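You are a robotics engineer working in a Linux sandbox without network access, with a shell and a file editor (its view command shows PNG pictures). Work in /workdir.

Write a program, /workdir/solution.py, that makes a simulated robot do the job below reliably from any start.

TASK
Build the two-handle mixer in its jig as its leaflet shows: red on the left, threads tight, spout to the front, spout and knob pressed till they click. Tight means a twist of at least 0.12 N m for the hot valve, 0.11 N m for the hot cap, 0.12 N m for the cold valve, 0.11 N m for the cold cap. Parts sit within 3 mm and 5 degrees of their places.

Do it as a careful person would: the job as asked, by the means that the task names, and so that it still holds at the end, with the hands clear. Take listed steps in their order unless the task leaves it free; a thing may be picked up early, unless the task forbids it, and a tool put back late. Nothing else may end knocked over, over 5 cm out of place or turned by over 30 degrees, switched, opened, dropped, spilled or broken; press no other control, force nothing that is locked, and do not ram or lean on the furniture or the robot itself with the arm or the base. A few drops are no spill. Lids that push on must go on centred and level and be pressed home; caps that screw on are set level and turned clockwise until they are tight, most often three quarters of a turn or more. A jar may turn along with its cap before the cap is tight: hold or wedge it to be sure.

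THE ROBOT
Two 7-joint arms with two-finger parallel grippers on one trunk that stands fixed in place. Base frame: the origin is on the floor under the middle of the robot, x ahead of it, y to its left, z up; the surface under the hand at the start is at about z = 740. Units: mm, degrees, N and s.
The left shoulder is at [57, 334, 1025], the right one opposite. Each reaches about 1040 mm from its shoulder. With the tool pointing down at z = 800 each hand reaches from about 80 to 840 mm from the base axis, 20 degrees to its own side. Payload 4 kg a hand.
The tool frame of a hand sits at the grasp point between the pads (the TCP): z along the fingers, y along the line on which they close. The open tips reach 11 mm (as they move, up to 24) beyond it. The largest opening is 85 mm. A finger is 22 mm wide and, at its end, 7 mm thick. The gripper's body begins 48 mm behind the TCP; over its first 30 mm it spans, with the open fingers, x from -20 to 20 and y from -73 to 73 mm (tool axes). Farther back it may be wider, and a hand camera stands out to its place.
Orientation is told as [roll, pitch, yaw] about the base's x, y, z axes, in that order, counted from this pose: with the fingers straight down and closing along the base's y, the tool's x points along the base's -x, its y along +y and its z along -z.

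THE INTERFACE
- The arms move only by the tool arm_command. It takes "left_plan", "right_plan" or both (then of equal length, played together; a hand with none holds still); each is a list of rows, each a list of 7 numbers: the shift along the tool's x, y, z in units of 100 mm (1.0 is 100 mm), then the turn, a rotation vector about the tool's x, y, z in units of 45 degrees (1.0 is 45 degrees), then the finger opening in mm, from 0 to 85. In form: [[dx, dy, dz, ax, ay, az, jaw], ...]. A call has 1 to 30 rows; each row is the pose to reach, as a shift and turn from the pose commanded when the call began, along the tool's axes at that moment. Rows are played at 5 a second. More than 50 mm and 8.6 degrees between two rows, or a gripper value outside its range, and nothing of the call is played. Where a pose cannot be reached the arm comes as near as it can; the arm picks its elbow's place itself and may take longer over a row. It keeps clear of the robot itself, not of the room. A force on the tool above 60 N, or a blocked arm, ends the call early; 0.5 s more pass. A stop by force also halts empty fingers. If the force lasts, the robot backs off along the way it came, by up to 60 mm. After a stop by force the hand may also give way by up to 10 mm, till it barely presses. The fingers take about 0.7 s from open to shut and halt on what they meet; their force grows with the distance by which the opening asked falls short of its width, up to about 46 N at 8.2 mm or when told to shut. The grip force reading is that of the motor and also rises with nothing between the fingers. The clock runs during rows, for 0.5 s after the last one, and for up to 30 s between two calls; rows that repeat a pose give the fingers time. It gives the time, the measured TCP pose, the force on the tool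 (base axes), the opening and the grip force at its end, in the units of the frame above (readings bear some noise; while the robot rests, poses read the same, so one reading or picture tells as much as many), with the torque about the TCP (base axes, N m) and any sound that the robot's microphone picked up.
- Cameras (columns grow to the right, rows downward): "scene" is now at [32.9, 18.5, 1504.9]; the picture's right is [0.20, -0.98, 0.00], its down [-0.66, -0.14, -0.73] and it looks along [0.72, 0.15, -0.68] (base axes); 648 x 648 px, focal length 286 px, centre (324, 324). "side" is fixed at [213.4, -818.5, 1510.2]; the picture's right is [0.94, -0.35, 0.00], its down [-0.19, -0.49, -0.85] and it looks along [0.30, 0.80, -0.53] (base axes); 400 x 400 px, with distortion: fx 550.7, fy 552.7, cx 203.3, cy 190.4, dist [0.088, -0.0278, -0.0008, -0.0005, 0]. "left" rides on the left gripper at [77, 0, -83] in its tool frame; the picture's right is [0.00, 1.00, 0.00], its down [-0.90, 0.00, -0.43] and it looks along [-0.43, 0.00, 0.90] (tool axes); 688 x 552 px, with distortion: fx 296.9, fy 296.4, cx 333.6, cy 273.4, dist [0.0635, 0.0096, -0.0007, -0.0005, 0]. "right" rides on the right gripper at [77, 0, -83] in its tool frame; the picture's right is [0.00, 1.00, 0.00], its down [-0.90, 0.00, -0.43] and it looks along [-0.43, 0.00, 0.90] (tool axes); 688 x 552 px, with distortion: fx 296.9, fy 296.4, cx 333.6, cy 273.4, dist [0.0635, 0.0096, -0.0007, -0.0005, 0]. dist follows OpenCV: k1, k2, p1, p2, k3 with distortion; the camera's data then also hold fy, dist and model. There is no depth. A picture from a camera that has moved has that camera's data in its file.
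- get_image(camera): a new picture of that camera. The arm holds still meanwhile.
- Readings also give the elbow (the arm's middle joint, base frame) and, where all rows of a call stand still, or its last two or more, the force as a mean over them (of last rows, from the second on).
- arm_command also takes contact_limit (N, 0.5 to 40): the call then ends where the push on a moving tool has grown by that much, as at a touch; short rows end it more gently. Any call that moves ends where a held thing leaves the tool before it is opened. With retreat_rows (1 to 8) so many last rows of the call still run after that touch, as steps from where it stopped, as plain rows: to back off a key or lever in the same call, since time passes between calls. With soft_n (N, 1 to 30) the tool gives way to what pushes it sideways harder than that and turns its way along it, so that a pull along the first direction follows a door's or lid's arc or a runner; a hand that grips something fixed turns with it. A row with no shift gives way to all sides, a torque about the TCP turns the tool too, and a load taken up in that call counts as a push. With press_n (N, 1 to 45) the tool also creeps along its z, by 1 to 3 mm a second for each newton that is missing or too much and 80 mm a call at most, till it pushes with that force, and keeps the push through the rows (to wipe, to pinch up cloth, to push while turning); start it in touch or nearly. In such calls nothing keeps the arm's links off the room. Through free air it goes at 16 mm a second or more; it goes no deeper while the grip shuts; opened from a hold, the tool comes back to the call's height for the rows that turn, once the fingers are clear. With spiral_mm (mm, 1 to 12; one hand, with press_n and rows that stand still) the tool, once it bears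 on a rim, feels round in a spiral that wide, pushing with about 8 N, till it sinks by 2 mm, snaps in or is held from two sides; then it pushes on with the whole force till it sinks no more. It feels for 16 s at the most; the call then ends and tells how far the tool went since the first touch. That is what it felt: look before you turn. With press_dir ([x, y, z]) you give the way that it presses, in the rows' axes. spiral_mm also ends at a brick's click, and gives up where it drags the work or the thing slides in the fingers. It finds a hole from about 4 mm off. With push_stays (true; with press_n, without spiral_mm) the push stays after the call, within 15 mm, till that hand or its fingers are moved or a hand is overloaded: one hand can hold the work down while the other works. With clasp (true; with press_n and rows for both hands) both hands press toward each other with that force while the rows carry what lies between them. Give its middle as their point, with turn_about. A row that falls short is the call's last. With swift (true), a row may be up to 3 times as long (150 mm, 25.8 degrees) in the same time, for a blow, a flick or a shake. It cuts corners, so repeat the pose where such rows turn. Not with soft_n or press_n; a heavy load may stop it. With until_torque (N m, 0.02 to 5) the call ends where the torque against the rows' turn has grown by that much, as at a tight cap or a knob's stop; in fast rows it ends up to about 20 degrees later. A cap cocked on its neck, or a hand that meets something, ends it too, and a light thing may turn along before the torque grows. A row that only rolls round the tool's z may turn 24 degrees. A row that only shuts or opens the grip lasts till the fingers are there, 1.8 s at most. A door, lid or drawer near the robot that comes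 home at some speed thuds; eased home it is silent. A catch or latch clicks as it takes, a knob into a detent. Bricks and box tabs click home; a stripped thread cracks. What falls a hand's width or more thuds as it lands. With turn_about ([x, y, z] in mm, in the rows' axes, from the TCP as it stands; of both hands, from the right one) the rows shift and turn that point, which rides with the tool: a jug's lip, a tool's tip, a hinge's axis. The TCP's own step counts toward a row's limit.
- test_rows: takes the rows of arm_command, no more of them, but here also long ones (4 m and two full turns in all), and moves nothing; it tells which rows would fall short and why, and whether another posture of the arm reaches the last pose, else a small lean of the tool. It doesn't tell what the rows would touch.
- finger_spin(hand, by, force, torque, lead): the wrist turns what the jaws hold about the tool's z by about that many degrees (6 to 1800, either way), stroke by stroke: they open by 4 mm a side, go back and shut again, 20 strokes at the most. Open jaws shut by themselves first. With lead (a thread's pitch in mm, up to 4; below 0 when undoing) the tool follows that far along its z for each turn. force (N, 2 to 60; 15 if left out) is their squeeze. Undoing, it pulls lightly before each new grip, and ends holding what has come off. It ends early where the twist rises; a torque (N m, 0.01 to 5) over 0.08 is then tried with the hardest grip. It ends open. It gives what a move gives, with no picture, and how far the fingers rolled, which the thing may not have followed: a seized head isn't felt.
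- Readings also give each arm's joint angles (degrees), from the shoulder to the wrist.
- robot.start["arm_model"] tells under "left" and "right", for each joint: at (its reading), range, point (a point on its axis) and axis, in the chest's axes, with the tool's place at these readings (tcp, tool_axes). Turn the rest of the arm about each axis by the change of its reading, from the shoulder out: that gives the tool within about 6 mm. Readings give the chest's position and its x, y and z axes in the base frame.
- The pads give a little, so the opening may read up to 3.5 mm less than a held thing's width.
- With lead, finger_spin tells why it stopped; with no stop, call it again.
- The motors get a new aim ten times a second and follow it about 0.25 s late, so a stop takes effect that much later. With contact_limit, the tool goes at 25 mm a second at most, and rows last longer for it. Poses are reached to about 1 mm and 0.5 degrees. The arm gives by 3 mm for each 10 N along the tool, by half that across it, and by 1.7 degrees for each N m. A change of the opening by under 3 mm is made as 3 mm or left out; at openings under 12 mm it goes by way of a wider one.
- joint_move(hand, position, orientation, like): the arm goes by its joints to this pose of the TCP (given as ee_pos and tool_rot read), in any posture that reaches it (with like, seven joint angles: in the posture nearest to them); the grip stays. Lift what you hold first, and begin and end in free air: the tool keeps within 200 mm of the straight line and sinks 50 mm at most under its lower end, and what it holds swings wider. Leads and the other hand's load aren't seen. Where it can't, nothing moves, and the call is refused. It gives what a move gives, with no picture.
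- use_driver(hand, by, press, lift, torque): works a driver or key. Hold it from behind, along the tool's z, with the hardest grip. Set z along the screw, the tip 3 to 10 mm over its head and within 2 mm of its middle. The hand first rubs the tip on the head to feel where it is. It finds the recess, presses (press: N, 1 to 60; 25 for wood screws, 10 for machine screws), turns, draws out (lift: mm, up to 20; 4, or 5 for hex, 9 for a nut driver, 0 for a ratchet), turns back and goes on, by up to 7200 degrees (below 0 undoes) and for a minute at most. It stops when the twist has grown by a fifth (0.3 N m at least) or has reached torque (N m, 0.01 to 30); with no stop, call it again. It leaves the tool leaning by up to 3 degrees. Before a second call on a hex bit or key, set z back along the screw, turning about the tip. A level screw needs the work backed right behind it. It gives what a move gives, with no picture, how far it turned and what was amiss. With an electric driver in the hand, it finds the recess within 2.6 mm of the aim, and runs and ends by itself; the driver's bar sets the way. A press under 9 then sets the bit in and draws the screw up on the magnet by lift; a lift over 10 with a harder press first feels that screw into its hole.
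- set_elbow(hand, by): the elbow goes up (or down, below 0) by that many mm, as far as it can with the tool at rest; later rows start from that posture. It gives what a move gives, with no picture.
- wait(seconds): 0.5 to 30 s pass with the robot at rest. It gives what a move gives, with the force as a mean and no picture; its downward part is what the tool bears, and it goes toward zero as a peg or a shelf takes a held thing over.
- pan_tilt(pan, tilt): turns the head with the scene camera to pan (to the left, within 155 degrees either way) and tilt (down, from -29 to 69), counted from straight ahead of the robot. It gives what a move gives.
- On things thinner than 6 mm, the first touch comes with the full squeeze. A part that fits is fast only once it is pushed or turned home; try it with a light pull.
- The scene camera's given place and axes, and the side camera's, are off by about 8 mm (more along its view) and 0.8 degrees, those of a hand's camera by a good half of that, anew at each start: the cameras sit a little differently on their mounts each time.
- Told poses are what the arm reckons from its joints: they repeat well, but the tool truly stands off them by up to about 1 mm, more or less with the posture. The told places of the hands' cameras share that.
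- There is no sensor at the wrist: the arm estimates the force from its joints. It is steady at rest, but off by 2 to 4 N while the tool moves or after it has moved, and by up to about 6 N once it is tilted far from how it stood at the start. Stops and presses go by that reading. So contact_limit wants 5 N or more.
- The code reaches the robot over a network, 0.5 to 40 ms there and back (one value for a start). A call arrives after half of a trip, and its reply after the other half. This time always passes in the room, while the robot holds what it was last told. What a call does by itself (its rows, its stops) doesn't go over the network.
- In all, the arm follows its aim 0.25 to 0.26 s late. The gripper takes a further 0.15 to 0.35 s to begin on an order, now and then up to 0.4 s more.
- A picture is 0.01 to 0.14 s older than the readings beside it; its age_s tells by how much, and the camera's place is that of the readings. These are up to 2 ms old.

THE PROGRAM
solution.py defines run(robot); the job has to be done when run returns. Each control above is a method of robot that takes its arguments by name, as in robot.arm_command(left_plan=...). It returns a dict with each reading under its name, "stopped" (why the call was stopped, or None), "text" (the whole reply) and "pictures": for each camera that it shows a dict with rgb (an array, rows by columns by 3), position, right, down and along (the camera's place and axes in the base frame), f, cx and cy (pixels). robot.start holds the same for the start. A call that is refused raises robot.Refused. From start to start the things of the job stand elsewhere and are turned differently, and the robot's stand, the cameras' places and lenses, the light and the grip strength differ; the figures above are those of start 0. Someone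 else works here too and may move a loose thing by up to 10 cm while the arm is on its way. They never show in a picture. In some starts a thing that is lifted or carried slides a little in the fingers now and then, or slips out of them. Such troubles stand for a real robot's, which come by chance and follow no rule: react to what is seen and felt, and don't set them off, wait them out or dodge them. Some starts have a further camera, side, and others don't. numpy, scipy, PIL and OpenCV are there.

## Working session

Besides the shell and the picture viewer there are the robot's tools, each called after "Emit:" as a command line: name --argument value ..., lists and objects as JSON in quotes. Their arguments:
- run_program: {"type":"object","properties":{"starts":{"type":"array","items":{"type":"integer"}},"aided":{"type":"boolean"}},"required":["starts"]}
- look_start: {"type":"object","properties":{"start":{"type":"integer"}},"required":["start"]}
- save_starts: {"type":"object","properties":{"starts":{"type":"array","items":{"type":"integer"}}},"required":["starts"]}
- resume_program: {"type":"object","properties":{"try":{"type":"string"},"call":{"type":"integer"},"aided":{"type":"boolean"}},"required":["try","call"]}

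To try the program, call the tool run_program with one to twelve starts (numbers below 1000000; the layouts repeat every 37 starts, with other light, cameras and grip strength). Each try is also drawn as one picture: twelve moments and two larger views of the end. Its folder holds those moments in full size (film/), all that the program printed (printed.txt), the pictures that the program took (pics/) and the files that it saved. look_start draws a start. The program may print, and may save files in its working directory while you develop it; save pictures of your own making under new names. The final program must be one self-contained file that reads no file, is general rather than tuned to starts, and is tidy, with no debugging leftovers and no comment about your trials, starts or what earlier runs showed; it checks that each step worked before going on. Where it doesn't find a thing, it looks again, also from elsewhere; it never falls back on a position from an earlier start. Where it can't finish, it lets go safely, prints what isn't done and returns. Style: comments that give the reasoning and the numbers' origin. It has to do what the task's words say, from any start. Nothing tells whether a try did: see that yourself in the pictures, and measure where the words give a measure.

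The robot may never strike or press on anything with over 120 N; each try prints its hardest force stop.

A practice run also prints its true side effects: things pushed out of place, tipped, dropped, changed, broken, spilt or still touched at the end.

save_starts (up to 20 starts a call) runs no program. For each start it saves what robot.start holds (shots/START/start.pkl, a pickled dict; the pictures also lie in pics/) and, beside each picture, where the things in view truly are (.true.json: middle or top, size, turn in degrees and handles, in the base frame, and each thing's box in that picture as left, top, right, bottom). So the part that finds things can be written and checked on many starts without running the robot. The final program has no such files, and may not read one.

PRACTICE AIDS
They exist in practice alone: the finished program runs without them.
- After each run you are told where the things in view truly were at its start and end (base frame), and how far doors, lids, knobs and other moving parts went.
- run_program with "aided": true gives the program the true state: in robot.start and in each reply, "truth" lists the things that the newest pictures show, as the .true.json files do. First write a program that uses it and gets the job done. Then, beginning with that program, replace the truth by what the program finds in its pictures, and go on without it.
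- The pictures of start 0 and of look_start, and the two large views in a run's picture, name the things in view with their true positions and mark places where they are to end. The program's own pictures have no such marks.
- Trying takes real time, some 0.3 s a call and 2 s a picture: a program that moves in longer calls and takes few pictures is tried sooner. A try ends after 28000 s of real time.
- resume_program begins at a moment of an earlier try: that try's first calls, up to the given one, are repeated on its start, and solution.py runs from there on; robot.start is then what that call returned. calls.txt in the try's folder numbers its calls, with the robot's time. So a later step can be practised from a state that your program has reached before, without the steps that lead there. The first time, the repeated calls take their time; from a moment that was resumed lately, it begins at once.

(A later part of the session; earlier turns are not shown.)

View /workdir/v/a.png

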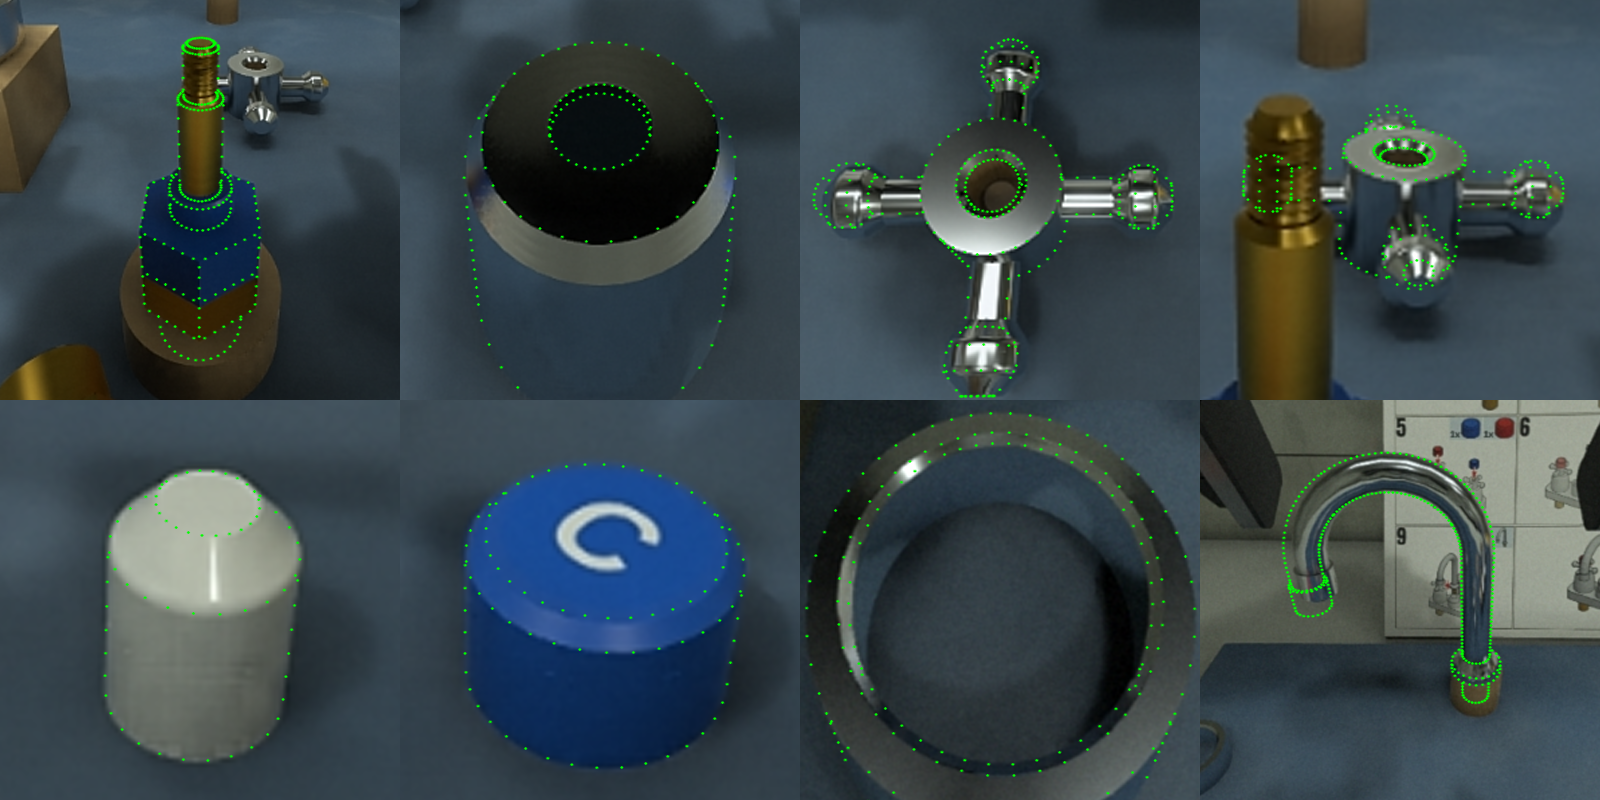

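```bash
cd /workdir; ls; ls src runs; wc -l src/*.py lib0.py dev.py; cat src/a_base.py
```

```text
crop.py
dev.py
ex1.py
lib0.py
meas.py
pics
runs
shots
solution.py
src
start0
t1.py
t2.py
t2g.py
t3.py
t4.py
tools_truth.py
v
runs:
003_start0
004_start0
005_start0
005_start2
006_start0
007_start0
008_start0
009_start0
010_start0
011_start0
012_start0
013_start0
014_start1
014_start11
014_start12
014_start16
014_start18
014_start19
014_start2
014_start3
014_start6
014_start8

src:
a_base.py
b_vision.py
  302 src/a_base.py
  223 src/b_vision.py
   79 lib0.py
   33 dev.py
  637 total
import itertools
from functools import cached_property

import cv2
import numpy as np
from scipy import ndimage

# ------------------------------------------------------------------------------------------
# Geometry. Millimetres and degrees; a pose is a 4 x 4 matrix.
# ------------------------------------------------------------------------------------------
X, Y, Z = np.eye(3)


def unit(v):
    return v / (np.linalg.norm(v, axis=-1, keepdims=True) + 1e-12)


def shifted(x=0.0, y=0.0, z=0.0):
    pose = np.eye(4)
    pose[:3, 3] = x, y, z
    return pose


def turned(axis, degrees=1.0):
    """The turn by the rotation vector axis * degrees."""
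    pose = np.eye(4)
    pose[:3, :3] = cv2.Rodrigues(np.radians(np.asarray(axis, float) * degrees))[0]
    return pose


def turned_about(point, axis, degrees=1.0):
    return shifted(*point) @ turned(axis, degrees) @ shifted(*-np.asarray(point))


def rotation_vector(pose):
    return np.degrees(cv2.Rodrigues(np.ascontiguousarray(pose[:3, :3]))[0].ravel())


def apply(pose, points):
    return np.asarray(points) @ pose[:3, :3].T + pose[:3, 3]


def angle(a, b):
    return np.degrees(np.arctan2(np.linalg.norm(np.cross(a, b)), np.dot(a, b)))


def swing(a, b):
    """The shortest turn that takes direction a to direction b."""
    return turned(unit(np.cross(a, b)), angle(a, b))


def heading(v):
    return np.degrees(np.arctan2(v[1], v[0]))


def wrap(degrees, period=360.0):
    return (degrees + period / 2) % period - period / 2


def tilt(pose):
    return angle(pose[:3, 2], Z)


inv = np.linalg.inv

# ------------------------------------------------------------------------------------------
# Shapes. The sizes were measured in close pictures taken with a calibrated hand camera.
# ------------------------------------------------------------------------------------------
CHROME, BRASS, RED, BLUE, WHITE, WOOD, VAGUE = range(7)  # VAGUE: no edge sharp enough to fit


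def lathe(profile, material, place=np.eye(4), facets=36):
    """Rings of a turned solid. A profile point is (r, z) or (r, z, material from here on);
    r < 0 stands for a hexagon with that distance to its flats."""
    phi = np.arange(facets) * 360.0 / facets
    circle = np.stack([np.cos(np.radians(phi)), np.sin(np.radians(phi)), 0 * phi], 1)
    hexagon = circle / np.cos(np.radians(wrap(phi, 60)))[:, None]
    rings, materials = [], []
    for r, z, *change in profile:
        material = change[0] if change else material
        rings.append(apply(place, (circle * r if r >= 0 else hexagon * -r) + z * Z))
        materials.append(material)
    return rings, materials


def block(depth, width, bottom, top, material, corner=0.0, place=np.eye(4)):
    """Rings of a box, with its upright corners rounded."""
    half = np.array([depth, width]) / 2
    corners = half * [[1, -1], [1, 1], [-1, 1], [-1, -1], [1, -1]]
    line = np.vstack([np.linspace(a, b, int(np.linalg.norm(b - a) / 4), endpoint=False)
                      for a, b in zip(corners, corners[1:])])
    if corner:
        core = np.clip(line, corner - half, half - corner)
        line = core + corner * unit(line - core)
    rings = [apply(place, np.c_[line * scale, np.full(len(line), z)])
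             for scale, z in ((0, bottom), (1, bottom), (1, top), (0, top))]
    return rings, [material] * 4


class Shape:
    """A surface made of sheets of rings: its faces, its possible edges and its voxels."""

    VOXEL = 0.8

    def __init__(self, *sheets):
        faces, edges, self.grids = [], [], []
        for rings, materials in sheets:
            grid, paint = [rings[0]], []
            for a, b, material in zip(rings, rings[1:], materials):
                steps = int(np.ceil(np.linalg.norm(b - a, axis=1).max() / 3))
                grid += list(np.linspace(a, b, steps + 1)[1:])
                paint += [material] * steps
            grid = np.array(grid)
            self.grids.append(grid)
            ahead = np.roll(grid, -1, 1)
            normal = unit(np.cross(ahead[:-1] - grid[1:], ahead[1:] - grid[:-1]))
            paint = np.broadcast_to(np.array(paint)[:, None, None], normal.shape[:2] + (1,))
            middle = (grid[1:] + grid[:-1] + ahead[1:] + ahead[:-1]) / 4
            faces.append(np.dstack([middle, normal, paint]).reshape(-1, 7))
            # Each edge with its ends, its two faces and their materials: round, then along.
            edges.append(np.dstack([grid[1:-1], ahead[1:-1], normal[:-1], normal[1:],
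                                    paint[:-1], paint[1:]]).reshape(-1, 14))
            edges.append(np.dstack([grid[:-1], grid[1:], np.roll(normal, 1, 1), normal,
                                    paint, paint]).reshape(-1, 14))
        faces, edges = np.vstack(faces), np.vstack(edges)
        self.points, self.normals, self.paint = faces[:, :3], faces[:, 3:6], faces[:, 6]
        edges = edges[(edges[:, 12:] != VAGUE).any(1)]
        self.edge_points = (edges[:, :3] + edges[:, 3:6]) / 2
        self.edge_steps = edges[:, 3:6] - edges[:, :3]
        self.edge_faces = edges[:, 6:12].reshape(-1, 2, 3)
        self.creased = ((self.edge_faces.prod(1).sum(1) < np.cos(np.radians(28)))
                        | (edges[:, 12] != edges[:, 13]))
        vertices = np.vstack([grid.reshape(-1, 3) for grid in self.grids])
        self.low, self.high = vertices.min(0), vertices.max(0)
        self.centre = (self.low + self.high) / 2
        self.radius = np.linalg.norm(vertices - self.centre, axis=1).max()
        # One vertex for each 2.5 mm cell is dense enough to test clearances.
        self.cloud = vertices[np.unique(np.round(vertices / 2.5), axis=0, return_index=True)[1]]

    @cached_property
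    def voxels(self):
        solid = np.zeros(((self.high - self.low) / self.VOXEL).astype(int) + 4, bool)
        for grid in self.grids:
            closed = np.concatenate([grid, grid[:, :1]], 1).astype(np.float32)
            dense = cv2.resize(closed, None, fx=8, fy=6).reshape(-1, 3)
            solid[tuple(((dense - self.low) / self.VOXEL + 1.5).astype(int).T)] = True
        return ndimage.binary_fill_holes(solid)

    def hides(self, points, eye):
        """Which of the points (in the shape's frame) this solid hides from the eye."""
        ray = unit(eye - points)
        with np.errstate(divide="ignore", invalid="ignore"):
            ends = np.stack([(self.low - points) / ray, (self.high - points) / ray])
        enter, leave = np.maximum(ends.min(0).max(1), 0.5), ends.max(0).min(1)
        hidden = leave > enter
        if hidden.any():
            steps = np.linspace(enter[hidden], leave[hidden], int(min(self.radius, 40)) + 10)
            cells = (points[hidden] + steps[..., None] * ray[hidden] - self.low) / self.VOXEL + 1.5
            hidden[hidden] = self.voxels[tuple(cells.astype(int).T)].any(1)
        return hidden

    def outline(self, eye):
        """Indices of the edges that show from the eye: creases and the silhouette."""
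        facing = np.einsum("nij,nj->ni", self.edge_faces, eye - self.edge_points) > 0
        drawn = np.flatnonzero((facing[:, 0] != facing[:, 1]) | (facing[:, 0] & self.creased))
        lifted = self.edge_points[drawn] + 1.2 * unit(self.edge_faces[drawn].sum(1))
        return drawn[~self.hides(lifted, eye)]


def valve_shape(colour):
    return Shape(lathe([(0, 0), (8.4, 0), (9, 0.6), (9, 12), (-11, 12), (-11, 22, colour),
                        (-11, 32), (6, 32), (6, 37), (4, 37, BRASS), (4, 56.5), (3, 57),
                        (3, 66.3), (2.3, 67), (0, 67)], BRASS))


def cap_shape(colour):
    return Shape(lathe([(0, 10), (3.3, 10), (3.3, 0), (12, 0), (12, 13), (10.3, 15), (0, 15)],
                       colour))


def handle_shape():
    hub = lathe([(4.3, 1.2), (5.5, 0), (11, 0), (11, 20), (5.5, 20), (4.3, 18.8), (4.3, 1.2)],
                CHROME)
    arm = [(0, 9), (3, 9), (3, 20.3), (5.2, 22.8), (5.2, 26), (2.4, 29), (0, 29)]
    return Shape(hub, *(lathe(arm, CHROME, shifted(z=13) @ turned(Z, spin) @ turned(Y, 90), 16)
                        for spin in (0, 90, 180, 270)))


def spout_shape():
    """Spigot, collar and riser on the z axis; a half circle towards x; the nozzle."""
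    rings, materials = lathe([(0, 0), (8, 0), (9, 1), (9, 25, CHROME), (16, 25), (16, 31),
                              (9, 37), (9, 110)], BRASS, facets=24)
    tube = rings[-1]
    rings += [apply(turned_about((48, 0, 110), Y, bend), tube) for bend in range(6, 181, 6)]
    nozzle, _ = lathe([(9, 120), (10.5, 120), (10.5, 136), (0, 136)], CHROME,
                      turned_about((48, 0, 110), Y, 180), 24)
    rings += nozzle
    return Shape((rings, materials + [CHROME] * (len(rings) - len(materials))))


def tube(x, y, outer, inner, bottom, top, material):
    return lathe([(inner, bottom), (outer, bottom), (outer, top), (inner, top), (inner, bottom)],
                 material, shifted(x, y))


# The work frame lies on the board's top, under the spout's hub; x points to the back.
BOARD_LOW, BOARD_HIGH = np.array([-120.0, -340.0]), np.array([200.0, 340.0])
BOARD_THICKNESS = 10.0
PORT_Y, PORT_TOP, PLATE_TOP, HUB_TOP = 51.0, 70.0, 56.0, 86.0
GUIDE_X, GUIDE_TOP = 35.0, 68.0
ROD_STAND, SPOUT_STAND = (130.0, -150.0), (140.0, 140.0)


def fixture_shapes():
    """What is fixed to the board: the body in its jig, and the parts' wooden holders."""
    def socket(x, y, outer, mouth, bore, bottom, top, material):
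        return lathe([(0, bottom), (outer, bottom), (outer, top, material), (mouth, top, VAGUE),
                      (bore, top - mouth + bore), (bore, bottom + 1), (0, bottom + 1)],
                     VAGUE, shifted(x, y))

    body = Shape(block(54, 160, 36, PLATE_TOP, VAGUE, corner=14),
                 block(56, 164, 0, 36, VAGUE),
                 socket(0, PORT_Y, 14.5, 10.6, 9.5, PLATE_TOP, PORT_TOP, BRASS),
                 socket(0, -PORT_Y, 14.5, 10.6, 9.5, PLATE_TOP, PORT_TOP, BRASS),
                 socket(0, 0, 16, 10.7, 9.5, PLATE_TOP, HUB_TOP, CHROME),
                 socket(GUIDE_X, 0, 7.5, 4.2, 3, 38, GUIDE_TOP, CHROME))
    holders = [tube(-65, 140, 17, 9.5, 0, 13, WOOD), tube(-65, -140, 17, 9.5, 0, 13, WOOD),
               tube(*ROD_STAND, 10, 3, 0, 24, WOOD), tube(*SPOUT_STAND, 17, 9.5, 0, 24, WOOD),
               tube(25, 160, 3.5, 0.1, 0, 12, VAGUE), tube(25, -160, 3.5, 0.1, 0, 12, VAGUE)]
    return [body] + [Shape(holder) for holder in holders]


SHAPES = {
    "hot valve": valve_shape(RED),
    "cold valve": valve_shape(BLUE),
    "shroud": Shape(lathe([(19.5, 0), (21.5, 0), (19, 33), (16, 38), (7, 38), (7, 36), (15, 36),
                           (17, 32), (19.5, 0)], CHROME)),
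    "handle": handle_shape(),
    "hot cap": cap_shape(RED),
    "cold cap": cap_shape(BLUE),
    "rod": Shape(lathe([(0, 0), (2.5, 0), (2.5, 82), (5, 82), (5, 85), (2.5, 85), (2.5, 94),
                        (1.5, 95), (0, 95)], CHROME, facets=20)),
    "knob": Shape(lathe([(0, 10), (2.8, 10), (2.8, 0), (7.5, 0), (7.5, 15.5), (4, 20), (0, 20)],
                        WHITE, facets=24)),
    "ring": Shape(lathe([(16.8, 1), (17.8, 0), (21, 0), (21, 16), (17.8, 16), (16.8, 15),
                         (16.8, 1)], CHROME, facets=48)),
    "spout": spout_shape(),
}
FIXTURES = fixture_shapes()


class Thing:
    """A shape at a pose in the base frame."""

    def __init__(self, kind, pose, shape=None):
        self.kind, self.pose, self.shape = kind, pose, shape or SHAPES[kind]

    def at(self, pose):
        return Thing(self.kind, pose, self.shape)

    @property
    def centre(self):
        return apply(self.pose, self.shape.centre)

    @property
    def cloud(self):
        return apply(self.pose, self.shape.cloud)


# ------------------------------------------------------------------------------------------
# The hand, in its tool frame, as measured in pictures taken by the other hand.
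# ------------------------------------------------------------------------------------------
CAMERA_IN_TOOL = np.array([77.0, 0.0, -83.0])
PAD_HALF_WIDTH, PAD_LENGTH = 11.0, 37.0


def tip_reach(opening):
    """How far the tips stand beyond the TCP: the fingers swing on 57 mm links, which gives
    the stated 11 mm when open and 24 mm when nearly shut."""
    return np.sqrt(57.15 ** 2 - (opening / 2 - 5.4) ** 2) - 32.5


def hand_boxes(opening):
    """The hand as boxes [low, high] for y >= 0; the other half is their mirror image."""
    y, tip = opening / 2, tip_reach(opening)
    return np.array([
        [(-11, y, tip - 38), (11, y + 7, tip)],                     # pad
        [(-9, y + 7, tip - 38), (9, y + 14.5, tip - 6)],            # finger behind the pad
        [(-14, y + 1, tip - 54), (14, y + 31, tip - 38)],           # knuckle
        [(-18, y * 0.7, -48), (18, min(y + 43, 76), tip - 54)],     # links
        [(-20, 0, -100), (20, min(y + 56, 76), -48)],               # palm
        [(-42, 0, -350), (42, 42, -98)],                            # wrist
        [(-56, 0, -120), (-30, 20, -83)],                           # plug
        [(30, 0, -128), (98, 14, -83)],                             # camera and its bracket
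        [(30, 0, -168), (80, 47, -136)],                            # the arm's sensor head
    ], float)


def both_halves(boxes):
    mirrored = boxes.copy()
    mirrored[:, :, 1] = -boxes[:, ::-1, 1]
    return np.concatenate([boxes, mirrored])
```

```bash
cd /workdir; cat src/b_vision.py; cat dev.py; cat t4.py
```

```text
# ------------------------------------------------------------------------------------------
# Vision. Chrome mirrors whatever is near, so things are known by their edges: a shape is laid
# over several pictures at once, and colour only tells the painted parts from each other.
# ------------------------------------------------------------------------------------------
DIRECTIONS = 8  # edge directions that the search tells apart


class View:
    """A picture from a hand's camera."""

    def __init__(self, picture, arm):
        self.arm, self.tool, self.opening = arm, arm.pose, arm.gap
        self.rgb = np.ascontiguousarray(picture["rgb"])
        self.size = np.array(self.rgb.shape[1::-1])
        self.focal = np.array([picture["f"], picture.get("fy", picture["f"])])
        self.middle = np.array([picture["cx"], picture["cy"]])
        self.distortion = picture.get("dist", np.zeros(5))
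        self.told = shifted(*picture["position"])
        self.told[:3, :3] = np.stack([picture[axis] for axis in ("right", "down", "along")], 1)

    @property
    def camera(self):
        return self.told @ self.arm.mount

    def pixels(self, points):
        """Where points given in the camera's frame show."""
        k1, k2, p1, p2, _ = self.distortion
        depth = np.maximum(points[..., 2], 1.0)
        x, y = np.clip(points[..., 0] / depth, -3, 3), np.clip(points[..., 1] / depth, -3, 3)
        r2 = x * x + y * y
        grow = 1 + k1 * r2 + k2 * r2 * r2
        return self.middle + self.focal * np.stack(
            [x * grow + 2 * p1 * x * y + p2 * (r2 + 2 * x * x),
             y * grow + 2 * p2 * x * y + p1 * (r2 + 2 * y * y)], -1)

    def project(self, points):
        return self.pixels(apply(inv(self.camera), points))

    def shows(self, points, margin=None):
        """Which points lie in the picture and not behind the hand."""
        uv = self.project(points)
        inside = ((uv > 6) & (uv < self.size - 7)).all(-1)
        to_tool = inv(self.tool)
        eye = apply(to_tool, self.camera[:3, 3])
        rays = apply(to_tool, points) - eye + 1e-9
        margin = self.arm.mount_doubt if margin is None else margin
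        for low, high in both_halves(hand_boxes(self.opening)[:5]):
            ends = np.stack([(low - margin - eye) / rays, (high + margin - eye) / rays])
            enter, leave = ends.min(0).max(-1), ends.max(0).min(-1)
            inside &= ~((enter < leave) & (enter < 1) & (leave > 0))
        return inside

    @cached_property
    def image(self):
        """The square root evens out the contrast between shadow and light."""
        return cv2.GaussianBlur(16 * np.sqrt(self.rgb.astype(np.float32) + 4), (0, 0), 0.8)

    @cached_property
    def gradient(self):
        """Size and direction of the colour gradient."""
        smooth = cv2.GaussianBlur(self.image, (0, 0), 0.6)
        gx, gy = (cv2.Sobel(smooth, -1, *order) / 8 for order in ((1, 0), (0, 1)))
        xx, yy, xy = (gx * gx).sum(2), (gy * gy).sum(2), (gx * gy).sum(2)
        size = np.sqrt((xx + yy + np.hypot(xx - yy, 2 * xy)) / 2)
        return size, np.arctan2(2 * xy, xx - yy) / 2

    @cached_property
    def grain(self):
        """Most of a picture is bare board or table, so the median gradient is its noise."""
        return max(float(np.median(self.gradient[0][:self.size[1] // 2])), 0.6)

    @cached_property
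    def edges(self):
        """Thin edges, from 0 (grain, soft shadows) to 1 (sharp and clear)."""
        size, direction = self.gradient
        u, v = np.meshgrid(*(np.arange(n, dtype=np.float32) for n in self.size))
        du, dv = np.cos(direction), np.sin(direction)
        beside = {k: cv2.remap(size, u + k * du, v + k * dv, cv2.INTER_LINEAR)
                  for k in (-3, -1, 1, 3)}
        height = (size - np.minimum(beside[-3], beside[3])) / self.grain
        crest = (size >= beside[-1]) & (size > beside[1])
        return (crest * np.clip((height - 1.5) / 3, 0, 1)).astype(np.float32)

    def edge_maps(self, slack):
        """For each direction, how near (slack, in pixels) an edge of about that direction is."""
        reach = np.arange(-int(2 * slack), int(2 * slack) + 1)
        maps = []
        for k in range(DIRECTIONS):
            agree = np.cos(self.gradient[1] - k * np.pi / DIRECTIONS) ** 2
            found = self.edges * np.clip((agree - 0.72) / 0.2, 0, 1)
            for axis in (0, 1):
                found = np.max([np.roll(found, d, axis) * np.exp(-0.5 * (d / slack) ** 2)
                                for d in reach], 0)
            maps.append(255 * found)
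        return np.array(maps, np.uint8)

    @cached_property
    def coarse_maps(self):
        return self.edge_maps(1.8)

    @cached_property
    def colours(self):
        """Each pixel's material as far as its colour tells. The limits are wide of the board
        (blue to red about 1.7), of the grey table and of the cameras' colour casts."""
        r, g, b = cv2.split(cv2.GaussianBlur(self.rgb, (0, 0), 0.8).astype(np.float32) + 3)
        colours = np.full(r.shape, CHROME, np.uint8)
        colours[(b > 0.72 * r) & (b < 1.2 * r) & (g > 45)] = WHITE
        colours[(r > 1.6 * b) & (g > 1.2 * b)] = BRASS
        colours[(r > 1.6 * g) & (r > 1.5 * b) & (g < 1.45 * b)] = RED
        colours[(b > 2.3 * r) & (b > 1.55 * g)] = BLUE
        return colours

    def sample(self, image, uv):
        u, v = np.clip(np.round(uv), 0, self.size - 1).astype(int).T
        return image[v.T, u.T]

    def hidden(self, points, others):
        eye = self.camera[:3, 3]
        hidden = ~self.shows(points)
        for other in others:
            local = inv(other.pose)
            hidden |= other.shape.hides(apply(local, points + 1.5 * unit(eye - points)),
                                        apply(local, eye))
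        return hidden

    def outline(self, thing, others=()):
        """The thing's visible edge points (in its own frame), their pixels, the edges' normals
        in the picture, and their lengths in pixels."""
        shape = thing.shape
        drawn = shape.outline(apply(inv(thing.pose), self.camera[:3, 3]))
        drawn = drawn[~self.hidden(apply(thing.pose, shape.edge_points[drawn]), others)]
        points = shape.edge_points[drawn]
        to_camera = inv(self.camera) @ thing.pose
        uv = self.pixels(apply(to_camera, points))
        step = 2 * (self.pixels(apply(to_camera, points + shape.edge_steps[drawn] / 2)) - uv)
        return points, uv, unit(step[:, ::-1] * [-1, 1]), np.linalg.norm(step, axis=1)

    def nearest_edges(self, uv, normals, reach):
        """For each pixel the offset along its normal to the likeliest edge within reach, and
        how clear (0 to 1) that edge is."""
        offsets = np.arange(-reach - 3, reach + 3.01, 0.5)
        lines = uv[:, None] + offsets[:, None] * normals[:, None]
        along = (normals[:, ::-1] * [-1, 1])[:, None]
        rows = [cv2.remap(self.image, (lines + k * along).astype(np.float32), None,
                          cv2.INTER_CUBIC, borderMode=cv2.BORDER_REPLICATE) for k in (-1.5, 0, 1.5)]
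        profile = sum(rows) / 3
        slope = np.linalg.norm(profile[:, 2:] - profile[:, :-2], axis=2)
        sideways = np.linalg.norm(rows[2] - rows[0], axis=2)[:, 5:-5] / 3
        left, mid, right = slope[:, 3:-5], slope[:, 4:-4], slope[:, 5:-3]
        height = (mid - np.minimum(slope[:, :-8], slope[:, 8:])) / self.grain
        clear = (np.clip((height - 1.0) / 3, 0, 1) * (mid >= left) * (mid > right)
                 * np.clip(2 - 3.5 * sideways / (mid + 1e-6), 0, 1))
        offsets = offsets[5:-5] + 0.25 * (left - right) / np.minimum(left - 2 * mid + right, -1e-6)
        pick = np.argmax(clear * mid ** 0.3 * np.exp(-np.minimum((offsets / reach) ** 2, 9)), 1)
        index = np.arange(len(uv))
        return offsets[index, pick], clear[index, pick]


def solve(things, views, to_camera, spread, reaches, others=(), update=None):
    """Edge fit of parameters x, which start at 0 with the given prior spread.
    to_camera(x, thing, view) is the thing's pose in the camera's frame. Each round looks for
    edges within a shorter reach; update(x) returns the things as x places them."""
    spread = np.asarray(spread, float)
    x = np.zeros(len(spread))
    for reach in reaches:
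        pairs = []
        for thing, placed in zip(things, update(x)):
            for view in views:
                points, uv, normals, length = view.outline(placed, others)
                if len(points):
                    offset, clear = view.nearest_edges(uv, normals, reach)
                    pairs.append((thing, view, points, uv + offset[:, None] * normals, normals,
                                  clear * np.minimum(length, 5) / 5))
        if not pairs:
            break

        def misses(x):
            return np.concatenate([
                ((view.pixels(apply(to_camera(x, thing, view), points)) - edge) * normals).sum(1)
                for thing, view, points, edge, normals, _ in pairs])

        trust = np.concatenate([pair[-1] for pair in pairs])
        miss = misses(x)
        slopes = np.stack([(misses(x + 0.01 * e) - miss) / 0.01 for e in np.eye(len(x))], 1)
        step = np.zeros(len(x))
        for _ in range(6):  # reweighted least squares: stray edges lose their say
            weight = trust / (1 + ((miss + slopes @ step) / (0.3 * reach)) ** 2)
            step = -np.linalg.solve(slopes.T * weight @ slopes + np.diag(spread ** -2),
                                    slopes.T @ (weight * miss) + x / spread ** 2)
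        x = x + step
    update(x)
    return x


def refine(thing, views, others=(), spread=(5, 5, 5, 10, 10, 10), reaches=(4, 3, 2, 1.5, 1.5),
           axes=np.eye(4)):
    """The thing moved to where it fits the pictures best. spread is how far it may be off,
    along and about the given axes through its centre."""
    pivot = axes.copy()
    pivot[:3, 3] = thing.centre
    rest = inv(pivot) @ thing.pose
    to_view = {view: inv(view.camera) for view in views}

    def pose(x):
        return pivot @ shifted(*x[:3]) @ turned(x[3:]) @ rest

    x = solve([thing], views, lambda x, _, view: to_view[view] @ pose(x), spread, reaches,
              others, lambda x: [thing.at(pose(x))])
    return thing.at(pose(x))


def agreement(thing, views, others=()):
    """The share of the thing's outline that has an edge under it, and that outline's length."""
    found = total = 0.0
    for view in views:
        points, uv, normals, length = view.outline(thing, others)
        if len(points):
            offset, clear = view.nearest_edges(uv, normals, 2.0)
            found += length @ (clear * np.exp(-np.minimum((offset / 1.3) ** 2, 9)))
            total += length.sum()
    return found / max(total, 1.0), total
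import pickle,glob,json,sys,time
for f in sorted(glob.glob('/workdir/src/[a-d]_*.py')): exec(compile(open(f).read(),f,'exec'))
np.set_printoptions(precision=2,suppress=True,linewidth=170,legacy='1.25')
class FakeArm:
    def __init__(s,cal=None):
        s.mount=np.eye(4) if cal is None else shifted(*cal[:3])@turned(cal[3:6]); s.mount_doubt=2.
def loadviews(path,arms):
    out=[]
    for p in pickle.load(open(path,'rb')):
        a=arms[p['hand']]; T=shifted(*p['tp']); T[:3,:3]=p['tR']; a.pose=T; a.gap=p['gap']
        v=View(p,a); v.p=p; out.append(v)
    return out
def overlay(v,things,sc=3,half=None,others=(),centre=None,col=(0,255,0)):
    c=v.project(things[0].centre if centre is None else centre)
    if half is None: half=int(things[0].shape.radius*297/np.linalg.norm(things[0].centre-v.camera[:3,3])*1.15)+6
    if sc>20: sc=sc/(2*half)
    M=np.array([[-sc,0,sc*(c[0]+half)],[0,-sc,sc*(c[1]+half)]]); n=int(round(2*half*sc))
    im=cv2.warpAffine(v.rgb,M,(n,n),flags=cv2.INTER_CUBIC)
    for t in things:
        P,uv,nr,L=v.outline(t,[o for o in others if o is not t])
        for q in uv@M[:,:2].T+M[:,2]: cv2.circle(im,(int(q[0]*16),int(q[1]*16)),12,col,-1,cv2.LINE_AA,4)
    return im
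def sheet(ims,fn='/workdir/v/a.png',W=1600):
    x=y=h=w=0; pos=[]
    for im in ims:
        if x and x+im.shape[1]>W: x=0;y+=h;h=0
        pos.append((x,y)); x+=im.shape[1]; h=max(h,im.shape[0]); w=max(w,x)
    o=np.zeros((y+h,w,3),np.uint8)
    for im,(a,b) in zip(ims,pos): o[b:b+im.shape[0],a:a+im.shape[1]]=im
    cv2.imwrite(fn,o[...,::-1])
def label(im,s):
    for i,l in enumerate(str(s).split('\n')): cv2.putText(im,l,(2,12+13*i),0,0.42,(255,255,0),1,cv2.LINE_AA)
    return im
exec(open('dev.py').read())
arms={'right':FakeArm(np.r_[-1.2,0.87,-1.51,0.66,0.1,-0.41]),'left':FakeArm(np.r_[0.07,0.49,4.03,-0.5,0.3,-0.52])}
V=loadviews('runs/004_start0/pics.pkl',arms); W=loadviews('runs/013_start0/pics.pkl',arms)
ims=[]
def go(kind,pose,vs,show):
    t0=time.time(); t=refine(Thing(kind,pose),vs); print(kind,t.centre,round(tilt(t.pose),1),np.round(agreement(t,vs),2),round(time.time()-t0,2))
    for v in show: ims.append(overlay(v,[t],400))
go('cold valve',shifted(585,10,751)@turned(Z,90),V[0:3],V[:1])
go('shroud',shifted(585,-65,750),V[3:5],V[3:4])
go('handle',shifted(675,-10,750),[V[5],V[6],V[0]],[V[5],V[0]])
go('knob',shifted(680,-110,750),[V[7],V[3]],[V[7]])
go('cold cap',shifted(585,-140,750),[V[8]],[V[8]])
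go('ring',shifted(737,458,750),[V[12]],[V[12]])
go('spout',shifted(790,290,750)@turned(Z,90)@turned(Y,3),[W[1],W[2]],[W[2]])
sheet(ims)
```

```bash
cd /workdir; cat lib0.py; cat tools_truth.py; cat crop.py
```

```text
import numpy as np, pickle
from scipy.spatial.transform import Rotation as Rot
R0=np.diag([-1.,1.,-1.])
def rpy(r,p,y): return Rot.from_euler('xyz',[r,p,y],degrees=True).as_matrix()@R0
def to_rpy(R): return Rot.from_matrix(R@R0.T).as_euler('xyz',degrees=True)
def rv(axis,deg): return Rot.from_rotvec(np.array(axis,float)*np.radians(deg)).as_matrix()
def wrap(a): return (a+180)%360-180
class Arm:
    def __init__(s,bot,name):
        s.bot=bot; s.name=name; s.jaw=min(85.,s.gap) if bot.last[name+'_grip_force']<10 else 0.; s.S=np.array([57,334 if name=='left' else -334,1025.])
    p=property(lambda s:np.array(s.bot.last[s.name+'_ee_pos'],float))
    R=property(lambda s:rpy(*s.bot.last[s.name+'_tool_rot']))
    F=property(lambda s:np.array(s.bot.last[s.name+'_ft_force'],float))
    T=property(lambda s:np.array(s.bot.last[s.name+'_torque'],float))
    gap=property(lambda s:s.bot.last[s.name+'_finger_gap'])
    q=property(lambda s:s.bot.last[s.name+'_joint angles'])
    def notes(s):
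        return [l[:110] for l in s.bot.last['text'].split('\n') if not l.startswith(('left_','right_','time_s','chest','head pan')) and 'joints allow' not in l]
    def show(s,tag=''):
        L=s.bot.last
        print(tag,'t',L['time_s'],s.p,L[s.name+'_tool_rot'],'F',s.F,'Tz',s.T[2],'gap',s.gap,'q7',s.q[6],s.notes() or '')
    def rows(s,rows,**kw):
        for i in range(0,len(rows),30):
            ch=rows[i:i+30]
            if i: d0,R_=rows[i-1]; ch=[(R_.T@(d-d0),R_.T@R) for d,R in ch]
            r=s.bot.call('arm_command',**{s.name+'_plan':[[float(x) for x in (*(d/100),*(Rot.from_matrix(R).as_rotvec(degrees=True)/45),s.jaw)] for d,R in ch]},**kw)
            if r['stopped']: break
        return r
    def az(s,p,R):
        w=p-309*R[:,2]-s.S; return np.degrees(np.arctan2(w[1],w[0]))
    def go(s,p=None,R=None,jaw=None,step=45,astep=8,hold=0,fine=0,**kw):
        p0,Ra=s.p,s.R
        p=p0 if p is None else np.array(p,float); R=Ra if R is None else R
        if jaw is not None: s.jaw=jaw
        D=Ra.T@R; z=D[:,2]; ax=np.cross([0,0,1],z); sw=np.degrees(np.arctan2(np.linalg.norm(ax),z[2])); ax=ax/(np.linalg.norm(ax)+1e-12)
        Tw=rv(ax,sw).T@D; tw=np.degrees(np.arctan2(Tw[1,0],Tw[0,0]))
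        sg=1 if s.name=='left' else -1
        end=sg*s.q[6]+tw+s.az(p,R)-s.az(p0,Ra)
        if abs(end)>180 and abs(tw)>30: tw-=360*np.sign(end)
        n=int(max(1,np.ceil(np.linalg.norm(p-p0)/step),np.ceil(np.hypot(sw,tw)/astep)))
        d=Ra.T@(p-p0)
        rows=[(d*k/n,rv(ax,sw*k/n)@rv([0,0,1],tw*k/n)) for k in range(1,n+1)]
        if abs(tw)>170:
            h=n//2; s.rows(rows[:h]); d0,R_=rows[h-1]; rows=[(R_.T@(a-d0),R_.T@b) for a,b in rows[h:]]
        r=s.rows(rows+rows[-1:]*hold,**kw)
        for i in range(fine):
            if np.linalg.norm(s.p-p)<0.3: break
            s.go(p,R)
        return r
    def shift(s,d=(0,0,0),turn=0,jaw=None,step=45,astep=8,hold=0,about=None,**kw):
        # base-frame shift and a turn about the vertical (through `about`), from the commanded pose
        if jaw is not None: s.jaw=jaw
        R=s.R; d=np.array(d,float); n=int(max(1,np.ceil(np.linalg.norm(d)/step),np.ceil(abs(turn)/astep)))
        c=np.zeros(3) if about is None else s.p-np.array(about)
        rows=[]
        for k in range(1,n+1):
            Q=rv([0,0,1],turn*k/n); rows.append((R.T@(d*k/n+Q@c-c),R.T@Q@R))
        return s.rows(rows+rows[-1:]*hold,**kw)
    def grip(s,jaw): return s.shift(jaw=jaw)
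    def spin(s,**kw):
        r=s.bot.call('finger_spin',hand=s.name,**kw); s.jaw=s.gap; return r
    def look(s,name=None,cam=None):
        cam=cam or s.name
        r=s.bot.call('get_image',camera=cam); pic=r['pictures'][cam]
        s.bot.pics.append(dict(pic,truth=r.get('truth'),tp=s.p,tR=s.R,name=name,hand=s.name,gap=s.gap))
        return pic
class Bot:
    def __init__(s,robot):
        s.robot=robot; s.last=dict(robot.start); s.pics=[]
        s.L=Arm(s,'left'); s.R=Arm(s,'right')
    def call(s,f,**kw):
        r=getattr(s.robot,f)(**kw); s.last.update(r); return r
    def save(s,fn='pics.pkl'): pickle.dump(s.pics,open(fn,'wb'))
    def tr(s,name,near=None):
        T=[t for t in s.last.get('truth') or [] if t['name']==name]
        if near is not None: T=sorted(T,key=lambda t:np.linalg.norm(np.array(t['centre'][:2])-near[:2]))[:1]
        return [(t['centre'],t['yaw'],t['tilt']) for t in T]
def reach(w): return 11-43.5+np.sqrt(57.15**2-(37.06-(85-w)/2)**2)
np.set_printoptions(precision=2,suppress=True,legacy='1.25')
import json,glob
def truth(s):
    out=[]
    for c in ['scene','left','right','side']:
        try: d=json.load(open(f'/workdir/shots/{s}/pics/000_{c}.true.json'))
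        except: continue
        for t in d['things']:
            if not any(o['name']==t['name'] and o['centre']==t['centre'] for o in out): out.append(t)
    return sorted(out,key=lambda t:t['name'])
import sys
from PIL import Image
# usage: crop.py out scale rot file:x0,y0,x1,y1 ...   (side by side, wrapped at 1500 px)
out=sys.argv[1]; sc=float(sys.argv[2]); rot=int(sys.argv[3])
ims=[]
for a in sys.argv[4:]:
    f,_,b=a.partition(':'); im=Image.open(f).convert('RGB')
    if b: im=im.crop(tuple(map(int,b.split(','))))
    im=im.resize((int(im.width*sc),int(im.height*sc)),Image.BICUBIC).rotate(rot,expand=True); ims.append(im)
x=y=h=W=0; pos=[]
for im in ims:
    if x and x+im.width>1600: x=0; y+=h; h=0
    pos.append((x,y)); x+=im.width; h=max(h,im.height); W=max(W,x)
o=Image.new('RGB',(W,y+h))
for im,p in zip(ims,pos): o.paste(im,p)
o.save(out)
```

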